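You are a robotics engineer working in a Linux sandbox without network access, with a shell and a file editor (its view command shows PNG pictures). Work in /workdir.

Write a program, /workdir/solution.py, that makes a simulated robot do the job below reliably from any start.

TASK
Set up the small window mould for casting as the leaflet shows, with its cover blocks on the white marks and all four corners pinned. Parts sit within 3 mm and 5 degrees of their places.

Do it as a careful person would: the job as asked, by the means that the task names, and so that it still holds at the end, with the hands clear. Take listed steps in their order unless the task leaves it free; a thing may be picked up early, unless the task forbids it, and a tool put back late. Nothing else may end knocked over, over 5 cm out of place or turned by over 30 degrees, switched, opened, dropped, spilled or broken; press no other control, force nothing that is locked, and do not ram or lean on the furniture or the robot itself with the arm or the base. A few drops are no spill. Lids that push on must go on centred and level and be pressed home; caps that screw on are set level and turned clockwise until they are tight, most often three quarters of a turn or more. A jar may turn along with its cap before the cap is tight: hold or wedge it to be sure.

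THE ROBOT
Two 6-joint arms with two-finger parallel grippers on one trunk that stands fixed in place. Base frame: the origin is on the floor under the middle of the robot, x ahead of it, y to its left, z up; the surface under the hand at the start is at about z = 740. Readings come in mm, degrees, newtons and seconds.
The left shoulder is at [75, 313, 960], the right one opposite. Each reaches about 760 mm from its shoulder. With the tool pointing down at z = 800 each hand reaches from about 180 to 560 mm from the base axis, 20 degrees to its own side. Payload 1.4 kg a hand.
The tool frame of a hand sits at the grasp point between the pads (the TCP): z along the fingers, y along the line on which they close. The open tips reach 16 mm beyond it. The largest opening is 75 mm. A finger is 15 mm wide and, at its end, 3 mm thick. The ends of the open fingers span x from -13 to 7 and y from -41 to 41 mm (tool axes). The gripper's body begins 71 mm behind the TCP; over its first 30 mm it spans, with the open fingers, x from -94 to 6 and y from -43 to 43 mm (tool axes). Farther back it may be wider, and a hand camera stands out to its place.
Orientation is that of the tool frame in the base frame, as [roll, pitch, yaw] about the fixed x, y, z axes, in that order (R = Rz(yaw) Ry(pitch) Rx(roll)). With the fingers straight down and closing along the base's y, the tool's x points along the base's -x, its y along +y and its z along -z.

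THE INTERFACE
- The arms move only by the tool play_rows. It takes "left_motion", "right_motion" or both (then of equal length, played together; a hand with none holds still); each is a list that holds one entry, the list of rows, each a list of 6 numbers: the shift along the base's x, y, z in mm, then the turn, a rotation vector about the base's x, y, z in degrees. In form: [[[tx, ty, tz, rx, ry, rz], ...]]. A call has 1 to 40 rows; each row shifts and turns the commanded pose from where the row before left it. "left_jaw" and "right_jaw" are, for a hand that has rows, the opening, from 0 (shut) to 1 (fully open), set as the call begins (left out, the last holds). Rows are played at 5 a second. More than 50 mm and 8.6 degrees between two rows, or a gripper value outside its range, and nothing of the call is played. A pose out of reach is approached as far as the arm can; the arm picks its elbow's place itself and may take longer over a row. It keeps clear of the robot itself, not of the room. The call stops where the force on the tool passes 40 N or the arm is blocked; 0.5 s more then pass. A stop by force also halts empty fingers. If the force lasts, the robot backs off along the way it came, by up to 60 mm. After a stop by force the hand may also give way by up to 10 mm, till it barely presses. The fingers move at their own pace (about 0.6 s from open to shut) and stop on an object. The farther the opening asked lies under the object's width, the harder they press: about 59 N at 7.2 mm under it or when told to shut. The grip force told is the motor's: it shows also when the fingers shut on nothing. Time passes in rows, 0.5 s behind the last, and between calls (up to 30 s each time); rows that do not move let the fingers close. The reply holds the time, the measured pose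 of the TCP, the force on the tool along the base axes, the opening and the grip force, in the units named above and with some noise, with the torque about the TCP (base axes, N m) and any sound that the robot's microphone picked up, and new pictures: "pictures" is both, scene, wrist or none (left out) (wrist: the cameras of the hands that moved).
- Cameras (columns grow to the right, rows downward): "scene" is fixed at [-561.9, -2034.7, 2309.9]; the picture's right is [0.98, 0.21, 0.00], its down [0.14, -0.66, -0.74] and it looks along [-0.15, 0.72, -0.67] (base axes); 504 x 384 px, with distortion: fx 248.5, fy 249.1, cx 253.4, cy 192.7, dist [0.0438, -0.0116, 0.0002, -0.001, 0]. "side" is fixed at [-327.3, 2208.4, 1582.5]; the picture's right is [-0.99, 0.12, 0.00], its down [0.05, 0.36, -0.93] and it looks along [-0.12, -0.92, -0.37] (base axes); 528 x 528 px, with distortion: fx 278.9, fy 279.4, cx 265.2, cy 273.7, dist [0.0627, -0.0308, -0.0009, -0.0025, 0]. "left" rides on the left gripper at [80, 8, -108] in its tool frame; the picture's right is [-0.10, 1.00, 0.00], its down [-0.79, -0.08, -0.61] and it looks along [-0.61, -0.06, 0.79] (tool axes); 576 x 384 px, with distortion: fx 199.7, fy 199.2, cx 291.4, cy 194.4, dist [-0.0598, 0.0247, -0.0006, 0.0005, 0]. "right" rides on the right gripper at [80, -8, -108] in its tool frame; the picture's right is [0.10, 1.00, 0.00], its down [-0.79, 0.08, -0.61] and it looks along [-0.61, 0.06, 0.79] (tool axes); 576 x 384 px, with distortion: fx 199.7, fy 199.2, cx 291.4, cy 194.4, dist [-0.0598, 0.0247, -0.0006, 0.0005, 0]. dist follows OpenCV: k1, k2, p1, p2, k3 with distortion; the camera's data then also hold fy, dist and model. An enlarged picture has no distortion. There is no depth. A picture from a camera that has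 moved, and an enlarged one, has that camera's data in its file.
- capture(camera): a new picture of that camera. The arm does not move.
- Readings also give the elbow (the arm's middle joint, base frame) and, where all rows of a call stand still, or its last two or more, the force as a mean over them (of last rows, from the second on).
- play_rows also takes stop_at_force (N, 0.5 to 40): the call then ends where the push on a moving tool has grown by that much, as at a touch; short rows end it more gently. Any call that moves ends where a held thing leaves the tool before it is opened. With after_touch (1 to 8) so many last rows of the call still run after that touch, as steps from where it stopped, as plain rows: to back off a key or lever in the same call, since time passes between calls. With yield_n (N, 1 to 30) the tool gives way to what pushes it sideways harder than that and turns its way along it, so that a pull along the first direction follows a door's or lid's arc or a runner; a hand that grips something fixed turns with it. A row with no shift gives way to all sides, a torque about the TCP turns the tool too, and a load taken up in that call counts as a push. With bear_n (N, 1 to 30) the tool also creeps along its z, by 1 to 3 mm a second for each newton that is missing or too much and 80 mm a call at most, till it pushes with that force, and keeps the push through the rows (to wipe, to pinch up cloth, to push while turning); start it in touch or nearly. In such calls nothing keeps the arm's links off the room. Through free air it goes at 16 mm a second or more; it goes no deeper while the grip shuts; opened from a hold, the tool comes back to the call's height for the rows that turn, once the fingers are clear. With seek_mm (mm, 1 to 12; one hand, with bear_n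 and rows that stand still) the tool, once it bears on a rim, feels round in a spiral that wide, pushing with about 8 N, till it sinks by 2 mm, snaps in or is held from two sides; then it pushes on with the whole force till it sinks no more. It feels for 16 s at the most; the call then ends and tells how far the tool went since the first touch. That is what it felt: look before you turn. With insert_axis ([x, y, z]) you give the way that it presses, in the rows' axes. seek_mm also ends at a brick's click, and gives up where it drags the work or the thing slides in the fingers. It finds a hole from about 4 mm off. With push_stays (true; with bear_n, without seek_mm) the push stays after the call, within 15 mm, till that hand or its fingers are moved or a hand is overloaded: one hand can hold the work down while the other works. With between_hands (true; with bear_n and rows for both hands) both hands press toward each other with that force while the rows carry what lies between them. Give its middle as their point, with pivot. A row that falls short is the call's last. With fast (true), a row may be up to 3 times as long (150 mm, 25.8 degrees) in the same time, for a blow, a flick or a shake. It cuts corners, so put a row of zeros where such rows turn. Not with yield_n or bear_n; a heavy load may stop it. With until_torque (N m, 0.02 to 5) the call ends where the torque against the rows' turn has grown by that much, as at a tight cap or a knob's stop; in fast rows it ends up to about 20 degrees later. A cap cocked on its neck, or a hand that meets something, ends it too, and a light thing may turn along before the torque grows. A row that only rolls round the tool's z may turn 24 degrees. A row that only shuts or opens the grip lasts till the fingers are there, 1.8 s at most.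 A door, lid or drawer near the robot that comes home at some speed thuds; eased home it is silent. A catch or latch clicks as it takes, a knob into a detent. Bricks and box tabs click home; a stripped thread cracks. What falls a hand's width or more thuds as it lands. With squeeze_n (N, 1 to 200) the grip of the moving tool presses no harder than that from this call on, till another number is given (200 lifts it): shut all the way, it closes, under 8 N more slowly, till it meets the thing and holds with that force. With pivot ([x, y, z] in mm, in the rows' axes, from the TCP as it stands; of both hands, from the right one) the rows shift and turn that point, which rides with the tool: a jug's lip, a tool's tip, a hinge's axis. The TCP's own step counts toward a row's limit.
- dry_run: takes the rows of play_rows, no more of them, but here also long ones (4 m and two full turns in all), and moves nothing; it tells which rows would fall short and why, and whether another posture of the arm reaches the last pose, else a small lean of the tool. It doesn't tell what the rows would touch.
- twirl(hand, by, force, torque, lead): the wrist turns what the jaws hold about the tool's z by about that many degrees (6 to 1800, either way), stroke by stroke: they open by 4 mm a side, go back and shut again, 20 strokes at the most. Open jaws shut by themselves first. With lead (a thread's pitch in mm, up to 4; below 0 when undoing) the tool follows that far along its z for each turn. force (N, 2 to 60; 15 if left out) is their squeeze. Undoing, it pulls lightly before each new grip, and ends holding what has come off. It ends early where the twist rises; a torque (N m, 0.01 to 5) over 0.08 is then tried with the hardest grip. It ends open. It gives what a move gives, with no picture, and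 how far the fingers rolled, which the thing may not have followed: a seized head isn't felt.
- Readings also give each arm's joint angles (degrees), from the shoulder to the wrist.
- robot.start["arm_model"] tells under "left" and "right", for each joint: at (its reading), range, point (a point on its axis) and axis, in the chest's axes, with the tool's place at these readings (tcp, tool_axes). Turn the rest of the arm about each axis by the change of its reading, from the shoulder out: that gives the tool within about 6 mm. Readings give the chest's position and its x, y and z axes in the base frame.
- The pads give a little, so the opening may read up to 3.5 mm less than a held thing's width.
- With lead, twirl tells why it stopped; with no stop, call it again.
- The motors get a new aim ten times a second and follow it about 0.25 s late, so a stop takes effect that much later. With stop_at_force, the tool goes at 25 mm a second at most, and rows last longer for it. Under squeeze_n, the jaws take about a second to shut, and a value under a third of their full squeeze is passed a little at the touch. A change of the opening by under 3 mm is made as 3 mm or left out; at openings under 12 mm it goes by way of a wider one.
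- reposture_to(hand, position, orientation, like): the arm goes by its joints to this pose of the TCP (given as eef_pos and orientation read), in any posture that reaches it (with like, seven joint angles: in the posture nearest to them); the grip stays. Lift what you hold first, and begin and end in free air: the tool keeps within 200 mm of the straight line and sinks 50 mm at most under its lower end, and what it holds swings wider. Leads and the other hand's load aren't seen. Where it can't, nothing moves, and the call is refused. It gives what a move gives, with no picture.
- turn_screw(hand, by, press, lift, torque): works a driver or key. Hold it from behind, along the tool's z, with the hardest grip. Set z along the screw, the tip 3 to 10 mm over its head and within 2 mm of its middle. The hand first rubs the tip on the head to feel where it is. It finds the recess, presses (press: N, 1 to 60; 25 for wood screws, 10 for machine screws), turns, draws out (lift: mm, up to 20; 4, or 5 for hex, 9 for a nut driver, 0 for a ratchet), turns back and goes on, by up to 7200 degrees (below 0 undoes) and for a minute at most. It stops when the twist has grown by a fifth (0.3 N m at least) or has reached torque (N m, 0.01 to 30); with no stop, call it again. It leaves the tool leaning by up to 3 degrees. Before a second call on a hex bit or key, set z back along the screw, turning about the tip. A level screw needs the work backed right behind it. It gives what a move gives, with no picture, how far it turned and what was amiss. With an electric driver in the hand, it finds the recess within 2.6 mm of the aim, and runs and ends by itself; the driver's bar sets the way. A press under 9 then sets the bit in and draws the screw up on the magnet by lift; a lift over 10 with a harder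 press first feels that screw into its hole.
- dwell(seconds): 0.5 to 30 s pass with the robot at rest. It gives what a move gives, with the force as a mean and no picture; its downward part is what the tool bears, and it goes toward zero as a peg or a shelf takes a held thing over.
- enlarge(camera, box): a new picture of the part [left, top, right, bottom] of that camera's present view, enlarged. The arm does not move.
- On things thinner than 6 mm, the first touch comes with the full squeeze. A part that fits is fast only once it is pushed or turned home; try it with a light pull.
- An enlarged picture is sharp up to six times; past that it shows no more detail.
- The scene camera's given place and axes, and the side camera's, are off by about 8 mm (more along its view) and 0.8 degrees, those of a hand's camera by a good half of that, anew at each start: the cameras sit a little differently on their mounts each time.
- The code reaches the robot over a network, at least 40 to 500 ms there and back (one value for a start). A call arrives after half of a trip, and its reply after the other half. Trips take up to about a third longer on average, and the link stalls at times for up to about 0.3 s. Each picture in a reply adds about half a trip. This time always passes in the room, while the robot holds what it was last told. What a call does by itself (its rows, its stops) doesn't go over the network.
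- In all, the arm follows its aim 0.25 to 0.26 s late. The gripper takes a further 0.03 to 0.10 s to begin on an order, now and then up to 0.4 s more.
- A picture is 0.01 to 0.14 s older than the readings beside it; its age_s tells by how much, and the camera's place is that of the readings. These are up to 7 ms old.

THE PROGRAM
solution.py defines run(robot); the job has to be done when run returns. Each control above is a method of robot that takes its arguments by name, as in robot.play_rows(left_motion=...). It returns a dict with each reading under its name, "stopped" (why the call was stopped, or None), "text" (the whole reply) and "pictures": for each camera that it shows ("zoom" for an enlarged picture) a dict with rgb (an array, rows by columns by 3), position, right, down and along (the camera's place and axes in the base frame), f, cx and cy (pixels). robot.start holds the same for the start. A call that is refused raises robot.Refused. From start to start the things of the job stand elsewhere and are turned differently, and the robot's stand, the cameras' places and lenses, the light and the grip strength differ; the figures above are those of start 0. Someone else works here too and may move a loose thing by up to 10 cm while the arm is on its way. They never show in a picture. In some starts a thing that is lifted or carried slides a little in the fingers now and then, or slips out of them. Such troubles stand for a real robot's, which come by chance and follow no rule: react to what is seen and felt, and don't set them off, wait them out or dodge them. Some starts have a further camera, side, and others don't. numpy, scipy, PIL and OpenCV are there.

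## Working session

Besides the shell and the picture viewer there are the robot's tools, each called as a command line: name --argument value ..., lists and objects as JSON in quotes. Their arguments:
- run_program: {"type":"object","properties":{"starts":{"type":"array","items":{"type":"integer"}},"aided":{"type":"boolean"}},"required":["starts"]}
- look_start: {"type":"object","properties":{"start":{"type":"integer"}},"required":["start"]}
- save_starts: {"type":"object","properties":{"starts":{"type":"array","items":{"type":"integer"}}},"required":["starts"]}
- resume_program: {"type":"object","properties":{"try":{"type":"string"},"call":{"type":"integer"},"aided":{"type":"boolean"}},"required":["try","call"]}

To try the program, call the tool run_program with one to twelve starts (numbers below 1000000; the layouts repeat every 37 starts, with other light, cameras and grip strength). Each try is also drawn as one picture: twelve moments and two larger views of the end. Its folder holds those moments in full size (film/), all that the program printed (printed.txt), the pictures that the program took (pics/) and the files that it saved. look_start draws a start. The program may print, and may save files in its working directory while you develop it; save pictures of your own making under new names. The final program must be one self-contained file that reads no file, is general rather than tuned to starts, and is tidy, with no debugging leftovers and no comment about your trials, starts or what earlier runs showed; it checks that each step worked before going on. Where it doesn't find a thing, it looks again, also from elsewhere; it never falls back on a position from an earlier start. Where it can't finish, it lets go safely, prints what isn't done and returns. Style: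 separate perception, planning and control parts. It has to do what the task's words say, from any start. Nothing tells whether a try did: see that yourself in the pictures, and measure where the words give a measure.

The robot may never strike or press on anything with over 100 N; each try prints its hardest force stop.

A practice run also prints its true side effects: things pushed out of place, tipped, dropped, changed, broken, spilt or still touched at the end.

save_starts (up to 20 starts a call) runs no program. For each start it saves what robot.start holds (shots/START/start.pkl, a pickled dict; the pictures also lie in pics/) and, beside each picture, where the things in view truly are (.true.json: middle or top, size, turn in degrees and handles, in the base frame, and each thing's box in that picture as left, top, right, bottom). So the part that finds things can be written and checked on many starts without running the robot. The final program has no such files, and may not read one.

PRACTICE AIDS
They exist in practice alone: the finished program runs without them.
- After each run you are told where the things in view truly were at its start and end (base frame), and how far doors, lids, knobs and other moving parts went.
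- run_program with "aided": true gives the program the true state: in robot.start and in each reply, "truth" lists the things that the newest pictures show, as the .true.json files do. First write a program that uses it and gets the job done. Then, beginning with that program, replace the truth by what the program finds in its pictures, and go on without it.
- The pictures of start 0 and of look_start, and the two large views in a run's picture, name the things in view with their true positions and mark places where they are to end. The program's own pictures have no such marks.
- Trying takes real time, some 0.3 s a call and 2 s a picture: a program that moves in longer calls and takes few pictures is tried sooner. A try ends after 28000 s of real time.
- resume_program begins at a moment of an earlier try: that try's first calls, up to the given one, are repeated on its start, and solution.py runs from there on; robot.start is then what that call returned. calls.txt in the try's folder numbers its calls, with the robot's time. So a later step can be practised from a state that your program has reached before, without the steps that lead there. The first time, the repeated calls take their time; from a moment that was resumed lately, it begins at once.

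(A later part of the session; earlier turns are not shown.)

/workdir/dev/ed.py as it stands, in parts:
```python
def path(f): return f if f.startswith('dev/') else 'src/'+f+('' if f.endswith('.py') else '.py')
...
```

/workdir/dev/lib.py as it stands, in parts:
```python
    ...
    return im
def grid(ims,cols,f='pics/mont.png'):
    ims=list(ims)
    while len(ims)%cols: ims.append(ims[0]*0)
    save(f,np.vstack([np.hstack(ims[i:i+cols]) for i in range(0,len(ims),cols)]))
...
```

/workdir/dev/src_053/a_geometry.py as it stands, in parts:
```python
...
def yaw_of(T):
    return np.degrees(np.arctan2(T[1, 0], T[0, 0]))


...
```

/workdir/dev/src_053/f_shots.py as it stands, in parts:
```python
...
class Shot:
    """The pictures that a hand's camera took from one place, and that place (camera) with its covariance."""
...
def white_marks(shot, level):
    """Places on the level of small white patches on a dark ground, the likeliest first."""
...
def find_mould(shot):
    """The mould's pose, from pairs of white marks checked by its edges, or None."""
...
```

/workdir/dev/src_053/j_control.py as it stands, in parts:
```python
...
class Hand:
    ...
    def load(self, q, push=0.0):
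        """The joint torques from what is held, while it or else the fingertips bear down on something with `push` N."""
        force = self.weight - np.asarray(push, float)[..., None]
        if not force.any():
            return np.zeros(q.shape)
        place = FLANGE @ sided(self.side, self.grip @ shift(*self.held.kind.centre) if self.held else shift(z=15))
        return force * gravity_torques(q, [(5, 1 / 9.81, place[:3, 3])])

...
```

run_program --starts '[201,238,275,200,237,217,254]' --aided true

```text
start 201: the program ran to its end; ended at 3357 s after 1076 calls; force stops 0; side effects: none; picture: runs/053_start201/film.png
truly, at the start (base frame, mm): cover block middle [531.0, -364.0, 748.0], turned 101.0 degrees; cover block middle [697.0, -343.0, 748.0], turned 91.0 degrees; cover block middle [769.0, -167.0, 748.0], turned -116.0 degrees; cover block middle [652.0, -360.0, 748.0], turned 23.0 degrees; short grille bar middle [435.0, -123.0, 762.0], turned 4.0 degrees; short grille bar middle [437.0, -160.0, 762.0], turned 4.0 degrees; short grille bar middle [440.0, -198.0, 762.0], turned 4.0 degrees; short grille bar middle [442.0, -236.0, 762.0], turned 4.0 degrees; ribbed rod middle [445.0, -274.0, 759.0], turned 4.0 degrees; ribbed rod middle [447.0, -312.0, 759.0], turned 4.0 degrees; core frame middle [745.0, 32.0, 749.0], turned -94.0 degrees; long mould wall middle [495.0, 458.0, 765.0], turned 0.0 degrees; long mould wall middle [529.0, 635.0, 765.0], turned 178.0 degrees; short mould wall middle [439.0, 322.0, 767.0], turned -1.0 degrees; short mould wall middle [440.0, 534.0, 767.0], turned -4.0 degrees; corner pin middle [808.0, 257.0, 749.0], turned -52.0 degrees
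truly, at the end (base frame, mm): cover block middle [389.0, 0.0, 753.0], turned -90.0 degrees; cover block middle [390.0, 200.0, 753.0], turned 90.0 degrees; short grille bar middle [479.0, 78.0, 770.0], turned 0.0 degrees; short grille bar middle [481.0, 34.0, 770.0], turned 0.0 degrees; short grille bar middle [480.0, 167.0, 770.0], turned 0.0 degrees; short grille bar middle [482.0, 122.0, 770.0], turned 0.0 degrees; ribbed rod middle [389.0, 99.0, 758.0], turned 90.0 degrees; core frame middle [480.0, 100.0, 786.0], turned -90.0 degrees; long mould wall middle [606.0, 100.0, 770.0], turned -90.0 degrees; long mould wall middle [353.0, 100.0, 770.0], turned 90.0 degrees; short mould wall middle [479.0, -63.0, 772.0], turned -180.0 degrees; short mould wall middle [480.0, 263.0, 772.0], turned 0.0 degrees; corner pin middle [352.0, 264.0, 791.0], turned 56.0 degrees; corner pin middle [607.0, -63.0, 791.0], turned -18.0 degrees; corner pin middle [607.0, 264.0, 791.0], turned 49.0 degrees; bar rest middle [441.0, -217.0, 751.0], turned -86.0 degrees
STATE 1075 cpu 252 mem 261
calls 1076 t 3356.6 cpu 250 placed 19
wall {'reposture_to': 0, 'nreposture_to': 2, 'play_rows': 1256, 'nplay_rows': 729, 'play_rowsP': 171, 'nplay_rowsP': 197, 'enlarge': 66, 'nenlarge': 148}

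start 238: the program ran to its end; ended at 4283 s after 1405 calls; force stops 0; side effects: none; picture: runs/053_start238/film.png
truly, at the start (base frame, mm): cover block middle [531.0, -364.0, 748.0], turned 101.0 degrees; cover block middle [697.0, -343.0, 748.0], turned 91.0 degrees; cover block middle [652.0, -360.0, 748.0], turned 23.0 degrees; short grille bar middle [435.0, -122.0, 762.0], turned 4.0 degrees; short grille bar middle [437.0, -160.0, 762.0], turned 4.0 degrees; short grille bar middle [440.0, -198.0, 762.0], turned 4.0 degrees; short grille bar middle [442.0, -236.0, 762.0], turned 4.0 degrees; ribbed rod middle [445.0, -274.0, 759.0], turned 4.0 degrees; ribbed rod middle [447.0, -312.0, 759.0], turned 4.0 degrees; core frame middle [745.0, 32.0, 749.0], turned -94.0 degrees; long mould wall middle [495.0, 459.0, 765.0], turned 0.0 degrees; long mould wall middle [529.0, 635.0, 765.0], turned 178.0 degrees; short mould wall middle [439.0, 322.0, 767.0], turned -1.0 degrees; short mould wall middle [440.0, 534.0, 767.0], turned -4.0 degrees; corner pin middle [808.0, 258.0, 749.0], turned -52.0 degrees; corner pin middle [737.0, 286.0, 749.0], turned 70.0 degrees
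truly, at the end (base frame, mm): cover block middle [388.0, 200.0, 753.0], turned 90.0 degrees; cover block middle [386.0, -1.0, 753.0], turned -90.0 degrees; short grille bar middle [479.0, 78.0, 770.0], turned 0.0 degrees; short grille bar middle [481.0, 34.0, 770.0], turned 0.0 degrees; short grille bar middle [480.0, 167.0, 770.0], turned 0.0 degrees; short grille bar middle [479.0, 123.0, 770.0], turned 0.0 degrees; ribbed rod middle [573.0, 99.0, 758.0], turned -90.0 degrees; ribbed rod middle [387.0, 101.0, 758.0], turned 90.0 degrees; core frame middle [480.0, 100.0, 786.0], turned -90.0 degrees; long mould wall middle [606.0, 101.0, 770.0], turned -90.0 degrees; long mould wall middle [354.0, 100.0, 770.0], turned 90.0 degrees; short mould wall middle [480.0, -64.0, 772.0], turned -180.0 degrees; short mould wall middle [479.0, 263.0, 772.0], turned 0.0 degrees; corner pin middle [352.0, -64.0, 791.0], turned -28.0 degrees; corner pin middle [352.0, 264.0, 791.0], turned 46.0 degrees; corner pin middle [607.0, 264.0, 791.0], turned 31.0 degrees
STATE 1404 cpu 408 mem 260
calls 1405 t 4282.9 cpu 407 placed 19
wall {'reposture_to': 1, 'nreposture_to': 3, 'play_rows': 1531, 'nplay_rows': 948, 'play_rowsP': 213, 'nplay_rowsP': 256, 'enlarge': 87, 'nenlarge': 198}

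start 275: the program ran to its end; ended at 4831 s after 1629 calls; force stops 2, the hardest at 40 N; side effects: none; picture: runs/053_start275/film.png
truly, at the start (base frame, mm): cover block middle [531.0, -364.0, 748.0], turned 101.0 degrees; cover block middle [697.0, -343.0, 748.0], turned 91.0 degrees; cover block middle [769.0, -167.0, 748.0], turned -116.0 degrees; cover block middle [652.0, -360.0, 748.0], turned 23.0 degrees; short grille bar middle [435.0, -122.0, 762.0], turned 4.0 degrees; short grille bar middle [437.0, -160.0, 762.0], turned 4.0 degrees; short grille bar middle [440.0, -198.0, 762.0], turned 4.0 degrees; short grille bar middle [442.0, -236.0, 762.0], turned 4.0 degrees; ribbed rod middle [445.0, -274.0, 759.0], turned 4.0 degrees; ribbed rod middle [447.0, -312.0, 759.0], turned 4.0 degrees; core frame middle [745.0, 32.0, 749.0], turned -94.0 degrees; long mould wall middle [495.0, 459.0, 765.0], turned 0.0 degrees; long mould wall middle [529.0, 635.0, 765.0], turned 178.0 degrees; short mould wall middle [439.0, 322.0, 767.0], turned -1.0 degrees; short mould wall middle [440.0, 534.0, 767.0], turned -4.0 degrees; corner pin middle [808.0, 258.0, 749.0], turned -52.0 degrees
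truly, at the end (base frame, mm): cover block middle [574.0, 200.0, 753.0], turned -90.0 degrees; cover block middle [385.0, 1.0, 753.0], turned 89.0 degrees; cover block middle [572.0, 0.0, 753.0], turned -90.0 degrees; short grille bar middle [480.0, 78.0, 770.0], turned 0.0 degrees; short grille bar middle [479.0, 34.0, 770.0], turned 0.0 degrees; short grille bar middle [479.0, 123.0, 770.0], turned 0.0 degrees; short grille bar middle [480.0, 167.0, 770.0], turned 0.0 degrees; ribbed rod middle [573.0, 102.0, 758.0], turned -90.0 degrees; ribbed rod middle [386.0, 102.0, 758.0], turned 89.0 degrees; core frame middle [480.0, 100.0, 786.0], turned -90.0 degrees; long mould wall middle [606.0, 100.0, 770.0], turned -90.0 degrees; long mould wall middle [353.0, 101.0, 770.0], turned 90.0 degrees; short mould wall middle [481.0, -64.0, 772.0], turned -180.0 degrees; short mould wall middle [479.0, 264.0, 772.0], turned 0.0 degrees; corner pin middle [609.0, -64.0, 791.0], turned 72.0 degrees; corner pin middle [607.0, 265.0, 791.0], turned -5.0 degrees
EXC RuntimeError('dev limit') ['run:3115', 'run:2989', 'finish:2974', 'work:2945']
calls 1629 t 4831.3 cpu 483 placed 17
wall {'reposture_to': 1, 'nreposture_to': 5, 'play_rows': 1742, 'nplay_rows': 1079, 'play_rowsP': 256, 'nplay_rowsP': 310, 'enlarge': 99, 'nenlarge': 235}

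start 200: the program ran to its end; ended at 3517 s after 1170 calls; force stops 0; side effects: none; picture: runs/053_start200/film.png
truly, at the start (base frame, mm): cover block middle [590.0, -358.0, 748.0], turned 36.0 degrees; cover block middle [665.0, -143.0, 748.0], turned -67.0 degrees; cover block middle [746.0, -129.0, 748.0], turned 93.0 degrees; cover block middle [720.0, -242.0, 748.0], turned 18.0 degrees; short grille bar middle [412.0, -159.0, 762.0], turned -8.0 degrees; short grille bar middle [406.0, -197.0, 762.0], turned -8.0 degrees; short grille bar middle [401.0, -234.0, 762.0], turned -8.0 degrees; short grille bar middle [396.0, -272.0, 762.0], turned -8.0 degrees; ribbed rod middle [390.0, -309.0, 759.0], turned -8.0 degrees; ribbed rod middle [385.0, -347.0, 759.0], turned -8.0 degrees; core frame middle [703.0, 76.0, 749.0], turned -90.0 degrees; long mould wall middle [493.0, 452.0, 765.0], turned 1.0 degrees; long mould wall middle [445.0, 559.0, 765.0], turned -3.0 degrees; short mould wall middle [394.0, 332.0, 767.0], turned -7.0 degrees; short mould wall middle [408.0, 396.0, 767.0], turned -1.0 degrees; corner pin middle [772.0, 396.0, 749.0], turned -97.0 degrees
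truly, at the end (base frame, mm): cover block middle [523.0, 1.0, 753.0], turned -90.0 degrees; short grille bar middle [428.0, 165.0, 770.0], turned 0.0 degrees; short grille bar middle [429.0, 121.0, 770.0], turned 0.0 degrees; short grille bar middle [428.0, 78.0, 770.0], turned 0.0 degrees; short grille bar middle [428.0, 34.0, 770.0], turned 0.0 degrees; ribbed rod middle [523.0, 100.0, 758.0], turned 90.0 degrees; core frame middle [430.0, 100.0, 786.0], turned -90.0 degrees; long mould wall middle [304.0, 100.0, 770.0], turned 90.0 degrees; long mould wall middle [557.0, 100.0, 770.0], turned -90.0 degrees; short mould wall middle [431.0, -63.0, 772.0], turned 180.0 degrees; short mould wall middle [431.0, 263.0, 772.0], turned 0.0 degrees; corner pin middle [303.0, -64.0, 791.0], turned -159.0 degrees; corner pin middle [558.0, 264.0, 791.0], turned -9.0 degrees; corner pin middle [303.0, 264.0, 791.0], turned 4.0 degrees; bar rest middle [398.0, -252.0, 751.0], turned -98.0 degrees
STATE 1169 cpu 306 mem 261
calls 1170 t 3516.6 cpu 304 placed 19
wall {'reposture_to': 0, 'nreposture_to': 2, 'play_rows': 1294, 'nplay_rows': 809, 'play_rowsP': 175, 'nplay_rowsP': 203, 'enlarge': 64, 'nenlarge': 156}

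start 237: the program ran to its end; ended at 3622 s after 1219 calls; force stops 0; side effects: none; picture: runs/053_start237/film.png
truly, at the start (base frame, mm): cover block middle [590.0, -358.0, 748.0], turned 36.0 degrees; cover block middle [665.0, -143.0, 748.0], turned -67.0 degrees; cover block middle [746.0, -129.0, 748.0], turned 93.0 degrees; cover block middle [720.0, -242.0, 748.0], turned 18.0 degrees; short grille bar middle [412.0, -159.0, 762.0], turned -8.0 degrees; short grille bar middle [406.0, -197.0, 762.0], turned -8.0 degrees; short grille bar middle [401.0, -234.0, 762.0], turned -8.0 degrees; short grille bar middle [396.0, -272.0, 762.0], turned -8.0 degrees; ribbed rod middle [390.0, -309.0, 759.0], turned -8.0 degrees; ribbed rod middle [385.0, -347.0, 759.0], turned -8.0 degrees; core frame middle [703.0, 76.0, 749.0], turned -90.0 degrees; long mould wall middle [493.0, 452.0, 765.0], turned 1.0 degrees; long mould wall middle [445.0, 559.0, 765.0], turned -3.0 degrees; short mould wall middle [394.0, 332.0, 767.0], turned -7.0 degrees; short mould wall middle [408.0, 396.0, 767.0], turned -1.0 degrees; corner pin middle [772.0, 396.0, 749.0], turned -97.0 degrees
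truly, at the end (base frame, mm): cover block middle [336.0, 200.0, 753.0], turned 90.0 degrees; short grille bar middle [429.0, 165.0, 770.0], turned 0.0 degrees; short grille bar middle [428.0, 122.0, 770.0], turned 0.0 degrees; short grille bar middle [431.0, 78.0, 770.0], turned 0.0 degrees; short grille bar middle [430.0, 33.0, 770.0], turned 0.0 degrees; ribbed rod middle [523.0, 100.0, 758.0], turned 89.0 degrees; ribbed rod middle [336.0, 101.0, 758.0], turned 90.0 degrees; core frame middle [430.0, 100.0, 786.0], turned -90.0 degrees; long mould wall middle [303.0, 100.0, 770.0], turned 90.0 degrees; long mould wall middle [557.0, 100.0, 770.0], turned -90.0 degrees; short mould wall middle [429.0, -63.0, 772.0], turned -180.0 degrees; short mould wall middle [430.0, 262.0, 772.0], turned 0.0 degrees; corner pin middle [302.0, 264.0, 791.0], turned -69.0 degrees; corner pin middle [558.0, 264.0, 791.0], turned -3.0 degrees; corner pin middle [301.0, -64.0, 791.0], turned 132.0 degrees; bar rest middle [399.0, -253.0, 751.0], turned -98.0 degrees
STATE 1218 cpu 275 mem 262
calls 1219 t 3621.7 cpu 273 placed 19
wall {'reposture_to': 0, 'nreposture_to': 2, 'play_rows': 1345, 'nplay_rows': 829, 'play_rowsP': 179, 'nplay_rowsP': 215, 'enlarge': 71, 'nenlarge': 173}

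start 217: the program ran to its end; ended at 84 s after 25 calls; force stops 0; side effects: none; picture: runs/053_start217/film.png
truly, at the start (base frame, mm): cover block middle [430.0, -498.0, 748.0], turned -10.0 degrees; cover block middle [631.0, -521.0, 748.0], turned 142.0 degrees; cover block middle [697.0, -367.0, 748.0], turned -22.0 degrees; short grille bar middle [465.0, -243.0, 762.0], turned -3.0 degrees; short grille bar middle [463.0, -281.0, 762.0], turned -3.0 degrees; short grille bar middle [461.0, -319.0, 762.0], turned -3.0 degrees; short grille bar middle [459.0, -357.0, 762.0], turned -3.0 degrees; ribbed rod middle [457.0, -395.0, 759.0], turned -3.0 degrees; ribbed rod middle [455.0, -433.0, 759.0], turned -3.0 degrees; core frame middle [710.0, 9.0, 749.0], turned -90.0 degrees; long mould wall middle [434.0, 353.0, 765.0], turned 2.0 degrees; long mould wall middle [501.0, 508.0, 765.0], turned -176.0 degrees; short mould wall middle [424.0, 233.0, 767.0], turned 4.0 degrees; short mould wall middle [409.0, 290.0, 767.0], turned 2.0 degrees; corner pin middle [767.0, 186.0, 749.0], turned 172.0 degrees; corner pin middle [632.0, 161.0, 749.0], turned -171.0 degrees
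truly, at the end (base frame, mm): cover block middle [716.0, -173.0, 748.0], turned -123.0 degrees; cover block middle [430.0, -498.0, 748.0], turned -10.0 degrees; cover block middle [631.0, -521.0, 748.0], turned 142.0 degrees; cover block middle [697.0, -367.0, 748.0], turned -22.0 degrees; short grille bar middle [465.0, -243.0, 762.0], turned -3.0 degrees; short grille bar middle [463.0, -281.0, 762.0], turned -3.0 degrees; short grille bar middle [461.0, -319.0, 762.0], turned -3.0 degrees; short grille bar middle [459.0, -357.0, 762.0], turned -3.0 degrees; ribbed rod middle [457.0, -395.0, 759.0], turned -3.0 degrees; ribbed rod middle [455.0, -433.0, 759.0], turned -3.0 degrees; core frame middle [710.0, 9.0, 749.0], turned -90.0 degrees; long mould wall middle [434.0, 353.0, 765.0], turned 2.0 degrees; long mould wall middle [501.0, 508.0, 765.0], turned -176.0 degrees; short mould wall middle [424.0, 233.0, 767.0], turned 4.0 degrees; short mould wall middle [409.0, 290.0, 767.0], turned 2.0 degrees; bar rest middle [460.0, -338.0, 751.0], turned -93.0 degrees
RECOVER 22 [(None, True, 4.7), (None, False, 3.7)]
calls 25 t 83.9 cpu 4 placed 0
wall {'reposture_to': 1, 'nreposture_to': 3, 'play_rows': 18, 'nplay_rows': 14, 'play_rowsP': 8, 'nplay_rowsP': 8}

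start 254: the program ran to its end; ended at 3647 s after 1163 calls; force stops 0; side effects: none; picture: runs/053_start254/film.png
truly, at the start (base frame, mm): cover block middle [716.0, -173.0, 748.0], turned -123.0 degrees; cover block middle [430.0, -498.0, 748.0], turned -10.0 degrees; cover block middle [631.0, -521.0, 748.0], turned 142.0 degrees; cover block middle [697.0, -367.0, 748.0], turned -22.0 degrees; short grille bar middle [465.0, -243.0, 762.0], turned -3.0 degrees; short grille bar middle [463.0, -281.0, 762.0], turned -3.0 degrees; short grille bar middle [461.0, -319.0, 762.0], turned -3.0 degrees; short grille bar middle [459.0, -357.0, 762.0], turned -3.0 degrees; ribbed rod middle [457.0, -395.0, 759.0], turned -3.0 degrees; ribbed rod middle [455.0, -433.0, 759.0], turned -3.0 degrees; core frame middle [710.0, 9.0, 749.0], turned -90.0 degrees; long mould wall middle [434.0, 353.0, 765.0], turned 2.0 degrees; long mould wall middle [501.0, 508.0, 765.0], turned -176.0 degrees; short mould wall middle [424.0, 233.0, 767.0], turned 4.0 degrees; short mould wall middle [409.0, 290.0, 767.0], turned 2.0 degrees; corner pin middle [652.0, 343.0, 749.0], turned -115.0 degrees
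truly, at the end (base frame, mm): cover block middle [338.0, 99.0, 753.0], turned 90.0 degrees; cover block middle [338.0, -101.0, 753.0], turned 90.0 degrees; short grille bar middle [429.0, 22.0, 770.0], turned 0.0 degrees; short grille bar middle [429.0, -66.0, 770.0], turned 0.0 degrees; short grille bar middle [431.0, -22.0, 770.0], turned 0.0 degrees; short grille bar middle [431.0, 65.0, 770.0], turned 0.0 degrees; ribbed rod middle [523.0, 2.0, 758.0], turned 90.0 degrees; ribbed rod middle [338.0, 1.0, 758.0], turned -90.0 degrees; core frame middle [430.0, 0.0, 786.0], turned -90.0 degrees; long mould wall middle [556.0, 1.0, 770.0], turned -90.0 degrees; long mould wall middle [303.0, 0.0, 770.0], turned 90.0 degrees; short mould wall middle [429.0, 164.0, 772.0], turned 0.0 degrees; short mould wall middle [429.0, -162.0, 772.0], turned 180.0 degrees; corner pin middle [556.0, 165.0, 791.0], turned 1.0 degrees; corner pin middle [301.0, 164.0, 791.0], turned 45.0 degrees; corner pin middle [302.0, -164.0, 791.0], turned -74.0 degrees
STATE 1162 cpu 292 mem 261
calls 1163 t 3646.6 cpu 290 placed 19
wall {'reposture_to': 0, 'nreposture_to': 2, 'play_rows': 1291, 'nplay_rows': 790, 'play_rowsP': 182, 'nplay_rowsP': 208, 'enlarge': 78, 'nenlarge': 163}
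```

```bash
cd /workdir && cat runs/053_start217/log.txt | cut -c1-220; cat runs/053_start217/printed.txt | cut -c1-300; ls runs/053_start217/pics | tr '\n' ' '; echo; grep -n "^def find_mould" -B42 -A42 src/f_shots.py | cut -d- -f2- | cut -c1-160
```

```text
SHORTROW 22 left hand out of reach, approached as far as the arm can: row 31 (row 31: the arm would meet the robot's body; short by 6.0 mm and 1.0 degrees) [('left', [185.1, -113.6, 933.0], [90.8, 46.9, 0.0, 64.1, 74.0, 
Not done: nothing is set up, as the left arm stopped: it does not get any farther
RECOVER 22 [(None, True, 4.7), (None, False, 3.7)]
calls 25 t 83.9 cpu 4 placed 0
wall {'reposture_to': 1, 'nreposture_to': 3, 'play_rows': 18, 'nplay_rows': 14, 'play_rowsP': 8, 'nplay_rowsP': 8}
RECOVER 22 [(None, True, 4.7), (None, False, 3.7)]
calls 25 t 83.9 cpu 4 placed 0
wall {'reposture_to': 1, 'nreposture_to': 3, 'play_rows': 18, 'nplay_rows': 14, 'play_rowsP': 8, 'nplay_rowsP': 8}

000_left.json 000_left.png 000_right.json 000_right.png 000_scene.json 000_scene.png 000_side.json 000_side.png 009_left.json 009_left.png 012_left.json 012_left.png 015_left.json 015_left.png 018_left.json 018_left.png 021_left.json 021_left.png 024_left.json 024_left.png 027_left.json 027_left.png 030_left.json 030_left.png 
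        if colour not in self.tints:
            self.tints = {colour: self._tint(colour)}
        return self.tints[colour]

    def _tint(self, colour):
        red, blue, light = (self.tones.astype(np.float32) - self.wood).transpose(2, 0, 1)
        saturation = np.hypot(red, blue)
        if colour is None:
            return np.clip(2.5 - saturation / 0.035, 0, 1) * np.clip(4 + light / 0.2, 0, 1)
        hue, width, least, most = colour
        tint = np.clip(2 - np.abs(wrap(np.degrees(np.arctan2(blue, red)) - hue)) / width, 0, 1)
        tint *= np.clip(1.3 * (saturation / least - 1), 0, 1) * np.clip(6 - 5 * saturation / most, 0, 1)
        if least >= 0.06:
            return tint
        around = cv2.medianBlur(np.uint8(np.clip(128 + 100 * np.dstack([red, blue, light]), 0, 255)), 31) / 100 - 1.28
        darkest = np.where(np.hypot(around[..., 0], around[..., 1]) > 0.05, np.maximum(around[..., 2] + 0.05, -0.75), -0.75)
        return (tint * np.clip((light - darkest) / 0.25, 0, 1)).astype(np.float32)

    def on_level(self, pixels, z):
        rays = self.views[0].rays(pixels) @ self.camera[:3, :3].T
        return self.camera[:3, 3] + rays * ((z - self.camera[2, 3]) / np.minimum(rays[:, 2:], -1e-3))


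def white_marks(shot, level):
    """Places on the level of small white patches on a dark ground, the likeliest first."""
    white = cv2.GaussianBlur(shot.views[0].image.min(2), (0, 0), 0.8)
    ground = cv2.medianBlur(white.astype(np.uint8), 41).astype(np.float32)
    least = np.clip(1.45 * ground + 10, 110, (ground + 255) / 2 + 10)
    count, labels, stats, centres = cv2.connectedComponentsWithStats((white > least).astype(np.uint8))
    found = []
    for i in (i for i in range(1, count) if stats[i, 4] >= 12):
        p = shot.on_level(centres[i] + np.array([(0, 0), (1, 0), (0, 1)]), level)
        area = stats[i, 4] * norm(np.cross(p[1] - p[0], p[2] - p[0]))
        patch = (labels == i).astype(np.uint8)
        rim = cv2.dilate(patch, np.ones((13, 13))) > cv2.dilate(patch, np.ones((5, 5)))
        bright = np.percentile(white[patch > 0], 70)
        dark = np.percentile(white[rim], 80) / (bright if bright < 250 else 310)
        if 150 < area < 1500 and dark < 0.68 and norm(p[0, :2] - shot.camera[:2, 3]) < 700:
            found.append((min(area, 700) * (1 - dark), p[0, :2]))
    return [place for _, place in sorted(found, key=lambda mark: -mark[0])]


118:def find_mould(shot):
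    """The mould's pose, from pairs of white marks checked by its edges, or None."""
    marks, guesses = white_marks(shot, 0.0)[:5], []
    for (a, b), (i, j) in itertools.product(itertools.combinations(marks, 2), itertools.permutations(range(4), 2)):
        span = MARKS[j] - MARKS[i]
        if i < 2 and abs(norm(b - a) / norm(span) - 1) < 0.13:
            yaw = np.degrees(np.arctan2(*(b - a)[::-1]) - np.arctan2(*span[::-1]))
            pose = flat(*((a + b) / 2 - rot('z', yaw)[:2, :2] @ (MARKS[i] + MARKS[j]) / 2), 0, wrap(yaw, 180))
            places = carry(pose, np.c_[MARKS, np.zeros(4)])[:, :2]
            guesses.append((sum(max(0, 1 - norm(places - mark, axis=1).min() / 35) for mark in marks), pose))
    found = []
    for _, pose in sorted(guesses, key=lambda guess: -guess[0])[:8]:
        if shot.views[0].shows(carry(inv(shot.camera), pose[:3, 3])):
            for spread in ([8, 8, 10, 2.5, 2.5, 3], [3, 3, 4, 1, 1, 1]):
                seen = inv(shot.camera) @ pose
                fit = Fit(shot.sights(MOULD.shape, lambda x: seen @ twist(x), shot.hands, gap=4), spread_of(spread))
                pose = pose @ twist(fit.x)
            found += [(fit.score, pose)] * int(fit.support > 0.62 and fit.count > 300)
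    return max(found, key=lambda entry: entry[0], default=(0, None))[1]


def fix_camera(shot, things, widen=2.0):
    """Measures the camera's place against the mould and the parts that are in it. Tells whether that worked."""
    marks = [t for t in things if t.kind is MOULD or (t.goal is not None and t.kind in (FRAME, *WALLS))]
    cov = shot.cov * widen ** 2
    for _ in range(2 if np.sqrt(np.trace(cov[:3, :3])) > 12 else 1):
        back = inv(shot.camera)
        sights = [sight for t in marks for sight in shot.sights(
            t.kind.shape, lambda x, seen=back @ t.pose: inv(twist(x)) @ seen, shot.blockers(things, t), gap=4)]
        fit = Fit(sights, cov)
        if fit.count < 80 or fit.support < 0.45:
            return False
        shot.camera, shot.cov = shot.camera @ twist(fit.x), fit.cov
        cov = np.diag([2, 2, 2, 0.6, 0.6, 0.6]) ** 2
    return True


def nudged(pose, centre, x):
    """The pose, shifted and turned about the centre by a twist along the world's axes."""
    return shift(*centre) @ twist(x) @ shift(*-centre) @ pose


def is_standing_pin(thing):
```

```bash
cd /workdir && grep -v "^    " runs/053_start275/log.txt | grep -v "^  stock\|^STATE\|^  picked\|^  lower" | cut -c1-165 | tail -64
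```

```text
MOVE 889 ribbed rod right risk5.5 [  95. -279.] lean0 -> [-92.   0.] lean15 goal grip[-0.5  0.  13. ] askew0
  CHECK 917 off [-1.4  3.  -0. ] [3.1 0.4]
a ribbed rod is off its place
MOVE 922 ribbed rod left risk4.7 [-93.   4.] lean15 -> [-92.   0.] lean15 goal grip[-0.5  0.  12. ] askew0
  CHECK 947 off [-1.8 -0.7 -0. ] [1.1 0.3]
REVIEW 950 cover block False [-1.2 -2.8  0.3] [3.  1.8]
REVIEW 954 cover block False [-1.3 -3.1  0.3] [3.4 1.4]
REVIEW 958 cover block True [-2.5  0.4  0.1] [2.5 1.1]
MOVE 966 ribbed rod left risk16.1 [-94.  -1.] lean19 -> [-87. 281.] lean12 stage grip[-0.5  0.  13. ] askew0
  CHECK 994 off [ 3.   0.4 -0. ] [2.7 0.1]
MOVE 994 cover block left risk4.8 [-94.  97.] lean24 -> [-92. 100.] lean24 goal grip[ 0.7  0.  16.2] askew0
  CHECK 1016 off [ 1.  -0.2 -0. ] [1.  0.3]
MOVE 1028 ribbed rod left risk7.2 [-86. 282.] lean12 -> [-92.   0.] lean19 goal grip[-0.5  0.  14. ] askew0
  CHECK 1051 off [ 0.1 -4.3 -0. ] [4.3 0.7]
a ribbed rod is off its place
MOVE 1056 ribbed rod right risk5.0 [-92.  -5.] lean23 -> [-92.   0.] lean23 goal grip[-0.5  0.  13. ] askew0
  CHECK 1081 off [-1.2  1.4 -0. ] [1.5 0.7]
REVIEW 1085 cover block True [ 0.1 -0.2  0. ] [0.2 0.9]
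REVIEW 1088 cover block True [-2.4  0.6  0.1] [2.4 0.6]
MOVE 1096 grille bar left risk3.9 [ -45. -223.] lean19 -> [  0. -22.] lean12 goal grip[-0.5  0.   8. ] askew0
  CHECK 1118 off [ 0.3 -0.5  0. ] [0.4 0.1]
MOVE 1123 grille bar right risk4.2 [ -37. -338.] lean18 -> [ 0. 66.] lean35 goal grip[-0.5  0.   8. ] askew0
  CHECK 1147 off [0.2 0.2 0. ] [0.2 0.4]
MOVE 1151 grille bar right risk4.2 [ -40. -299.] lean12 -> [ 0. 22.] lean32 goal grip[-0.5  0.   8. ] askew0
  CHECK 1173 off [-0.6  0.3  0. ] [0.6 0.2]
MOVE 1177 grille bar right risk4.0 [ -43. -261.] lean6 -> [  0. -66.] lean16 goal grip[-0.5  0.   8. ] askew0
  CHECK 1200 off [-0.6 -0.4 -0. ] [0.7 0.2]
MOVE 1204 core frame right risk11.8 [266. -68.] lean48 -> [266. -68.] lean48 DRAG to [ 252. -171.] turn 11 grip[-29.2 108.5  45.4] askew0
  IDENT 1227 core frame at [ 244. -170.    6.] z-axis [-0.  0.  1.] err[ 0.3 -0.8  0.4] yaw-1 tilt0
MOVE 1231 core frame right risk5.9 [ 244. -170.] lean48 -> [0. 0.] lean48 goal grip[-12.2   0.   28. ] askew0
  CHECK 1256 off [ 0.  -0.3 -0.2] [0.3 0.4]
MOVE 1261 long wall left risk3.9 [ 14. 358.] lean30 -> [117.   0.] lean30 goal grip[10.5  4.2 21.1] askew0
STOP 1284 stopped in row 11 (left hand): the force on the tool passed its limit at 40 N (the readings are from after the stop); the commanded pose is now the measure
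the left arm stopped: stopped in row 11 (left hand): the force on the tool passed its limit at 40 N (the readings are from after the stop); the commanded pose is now
RECOVER 1284 [('long wall', True, 2.9), (None, False, 23.8)]
  IDENT 1305 long wall at [ 25. 361.   9.] z-axis [0. 0. 1.] err[ 8.4  2.5 -5.3] yaw0 tilt0
REVIEW 1309 ribbed rod True [0.7 2.1 0. ] [2.1 0.5]
REVIEW 1317 grille bar True [-0.2 -0.5  0.9] [0.7 0.1]
REVIEW 1325 grille bar True [-0.8 -0.7 -0.1] [0.9 0.1]
MOVE 1329 long wall left risk5.4 [ 24. 359.] lean29 -> [117.   0.] lean30 goal grip[10.5  4.2 21.1] askew0
  CHECK 1357 off [ 1.7 -0.8 -0.3] [1.8 4.9]
MOVE 1361 long wall left risk3.9 [ 46. 545.] lean30 -> [-118.    0.] lean30 goal grip[10.5 -4.2 21.1] askew0
  CHECK 1390 off [-0.6  1.1  0.6] [1.3 0.2]
MOVE 1394 short wall left risk11.1 [-41. 217.] lean0 -> [-152.  322.] lean0 stage grip[-0.5 -5.2 25.5] askew0
  CHECK 1415 off [ 1.1 -0.4  0.3] [1.2 0.4]
MOVE 1419 short wall left risk3.5 [-150.  323.] lean30 -> [  -0. -158.] lean30 goal grip[11.2  5.2 22.4] askew0
  CHECK 1450 off [ 0.3 -1.4 -0.2] [1.4 0.2]
MOVE 1454 short wall left risk3.3 [-41. 430.] lean6 -> [  0. 158.] lean6 goal grip[ 2.  -5.2 25.4] askew0
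  CHECK 1481 off [-0.2  0.2  0.3] [0.3 1.2]
MOVE 1481 corner pin left risk12.4 [  5. 285.] lean0 -> [-60. 261.] lean0 stage grip[ 6.   0.  10.5] askew0
  CHECK 1502 off [-5.  -0.5 -0.1] [5.  0.8]
MOVE 1502 corner pin left risk6.4 [-65. 260.] lean35 -> [128. 164.] lean56 goal grip[ 4.9  0.  16.1] askew0
  CHECK 1548 off [-0.1  0.4 -0.5] [0.5 0.2]
MOVE 1554 corner pin left risk17.1 [263. 175.] lean49 -> [-38. 401.] lean50 stage grip[3.7 0.  7.5] askew0
STOP 1564 stopped in row 3 (left hand): the force on the tool passed its limit at 40 N (the readings are from after the stop); the commanded pose is now the measured
the left arm stopped: stopped in row 3 (left hand): the force on the tool passed its limit at 40 N (the readings are from after the stop); the commanded pose is now 
RECOVER 1564 [(None, True, 36.2), (None, False, 23.8)]
MOVE 1569 corner pin left risk18.4 [263. 175.] lean51 -> [-79. 384.] lean50 stage grip[3.7 0.  7.5] askew0
  CHECK 1599 off [0.7 1.7 0.3] [1.7 1.1]
MOVE 1599 corner pin left risk6.7 [-79. 385.] lean35 -> [ 128. -164.] lean56 goal grip[ 4.9  0.  16.1] askew0
  CHECK 1629 off [ 0.9 -0.6 -0.8] [1.1 0. ]
EXC RuntimeError('dev limit') ['run:3115', 'run:2989', 'finish:2974', 'work:2945']
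calls 1629 t 4831.3 cpu 483 placed 17
wall {'reposture_to': 1, 'nreposture_to': 5, 'play_rows': 1742, 'nplay_rows': 1079, 'play_rowsP': 256, 'nplay_rowsP': 310, 'enlarge': 99, 'nenlarge': 235}
```

```bash
cd /workdir && export OMP_NUM_THREADS=1 && cat > dev/t21.py <<'EOF'
import sys; sys.path.insert(0,'dev')
from lib import *
D=pickle.load(open('runs/053_start217/data.pkl','rb')); ims=[]
for s in D['shots']:
    p=dict(s['pics'][0]); p['rgb']=cv2.imdecode(p['rgb'],1)[:,:,::-1].copy()
    shot=Shot([p],s['camera0'],s['cov0'],s['seat'],s['opening']); m=white_marks(shot,0.0); f=find_mould(shot)
    print(s['n'],s.get('fixed'),s['camera0'][:3,3],[x.round() for x in m[:5]],None if f is None else (f[:3,3],yaw_of(f)))
    im=p['rgb'][:,:,::-1].copy(); cv2.putText(im,str(s['n']),(5,20),0,0.7,(0,0,255),2); ims.append(cv2.resize(im,(480,320)))
cv2.imwrite('pics/mont.png',np.vstack([np.hstack(ims[:4]),np.hstack(ims[4:8])]))
for r in D['routes']: print(r['n'],r['tools'][-1,:3,3],r['gaps'].min().round(1))
EOF
python dev/t21.py
```

```text
7 None [-138.89  -28.79  308.42] [array([ -50., -175.]), array([-59.,  32.]), array([ 177., -165.]), array([161.,  33.]), array([ 92., -77.])] None
9 None [-218.4    63.58  267.74] [array([ -35., -188.]), array([-47.,  33.]), array([-107.,  263.]), array([ 217., -187.])] (array([ 43.15, -62.65,  28.11]), np.float64(1.9834261498549839))
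11 None [-59.87 126.37 291.26] [array([-50.,  46.]), array([ -45., -156.]), array([152.,  46.]), array([ 325., -154.])] (array([ 46.79, -52.86,   8.55]), np.float64(1.356507807935399))
13 True [-179.86  186.62  287.44] [array([-88.,  97.]), array([ -86., -112.]), array([ 442., -124.]), array([ 121., -109.]), array([112., 104.])] (array([ 6.92, -1.59,  7.73]), np.float64(0.3432252913006447))
15 True [-234.05  -22.26  225.88] [array([  45., -359.]), array([  83., -404.]), array([-111.,   93.]), array([-102., -105.]), array([-133.,  277.])] (array([-10.7 ,  -6.69,  -2.53]), np.float64(0.02154650848755627))
17 True [  3.26 276.8  228.82] [array([-97., 104.]), array([-100.,  -97.]), array([ 92., 103.]), array([ 94., -99.]), array([-79.,  68.])] (array([-1.52,  3.2 ,  1.05]), np.float64(-0.12888934106519773))
19 True [-92.1   59.48 302.51] [array([-99., 102.]), array([ 102., -307.]), array([  98., -267.]), array([ 103., -349.]), array([ 96., -99.])] (array([-4.05,  0.2 , -0.3 ]), np.float64(0.10039526566002481))
21 True [-103.41 -105.32  221.1 ] [array([-96.,  97.]), array([410.,  90.]), array([100.,  88.]), array([-91., 387.]), array([ 55., 391.])] (array([-0.11, -1.15, -2.78]), np.float64(-0.1365338364867698))
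4 [-196.05 -554.6   207.24] 34.0
5 [-55.55 -51.51 202.55] 34.0
7 [-109.23   69.03  188.54] 34.0
9 [  7.6   61.27 198.63] 34.0
11 [-180.63  108.38  179.55] 34.0
13 [-111.72   -3.08  174.65] 34.0
15 [ 47.88 172.24 177.98] 34.0
17 [-79.03  20.77 187.76] 34.0
19 [-20.3  -46.07 153.73] 34.0
21 [-225.03  -96.19  182.84] 15.3
24 [-215.22  487.87  211.1 ] 15.6
```

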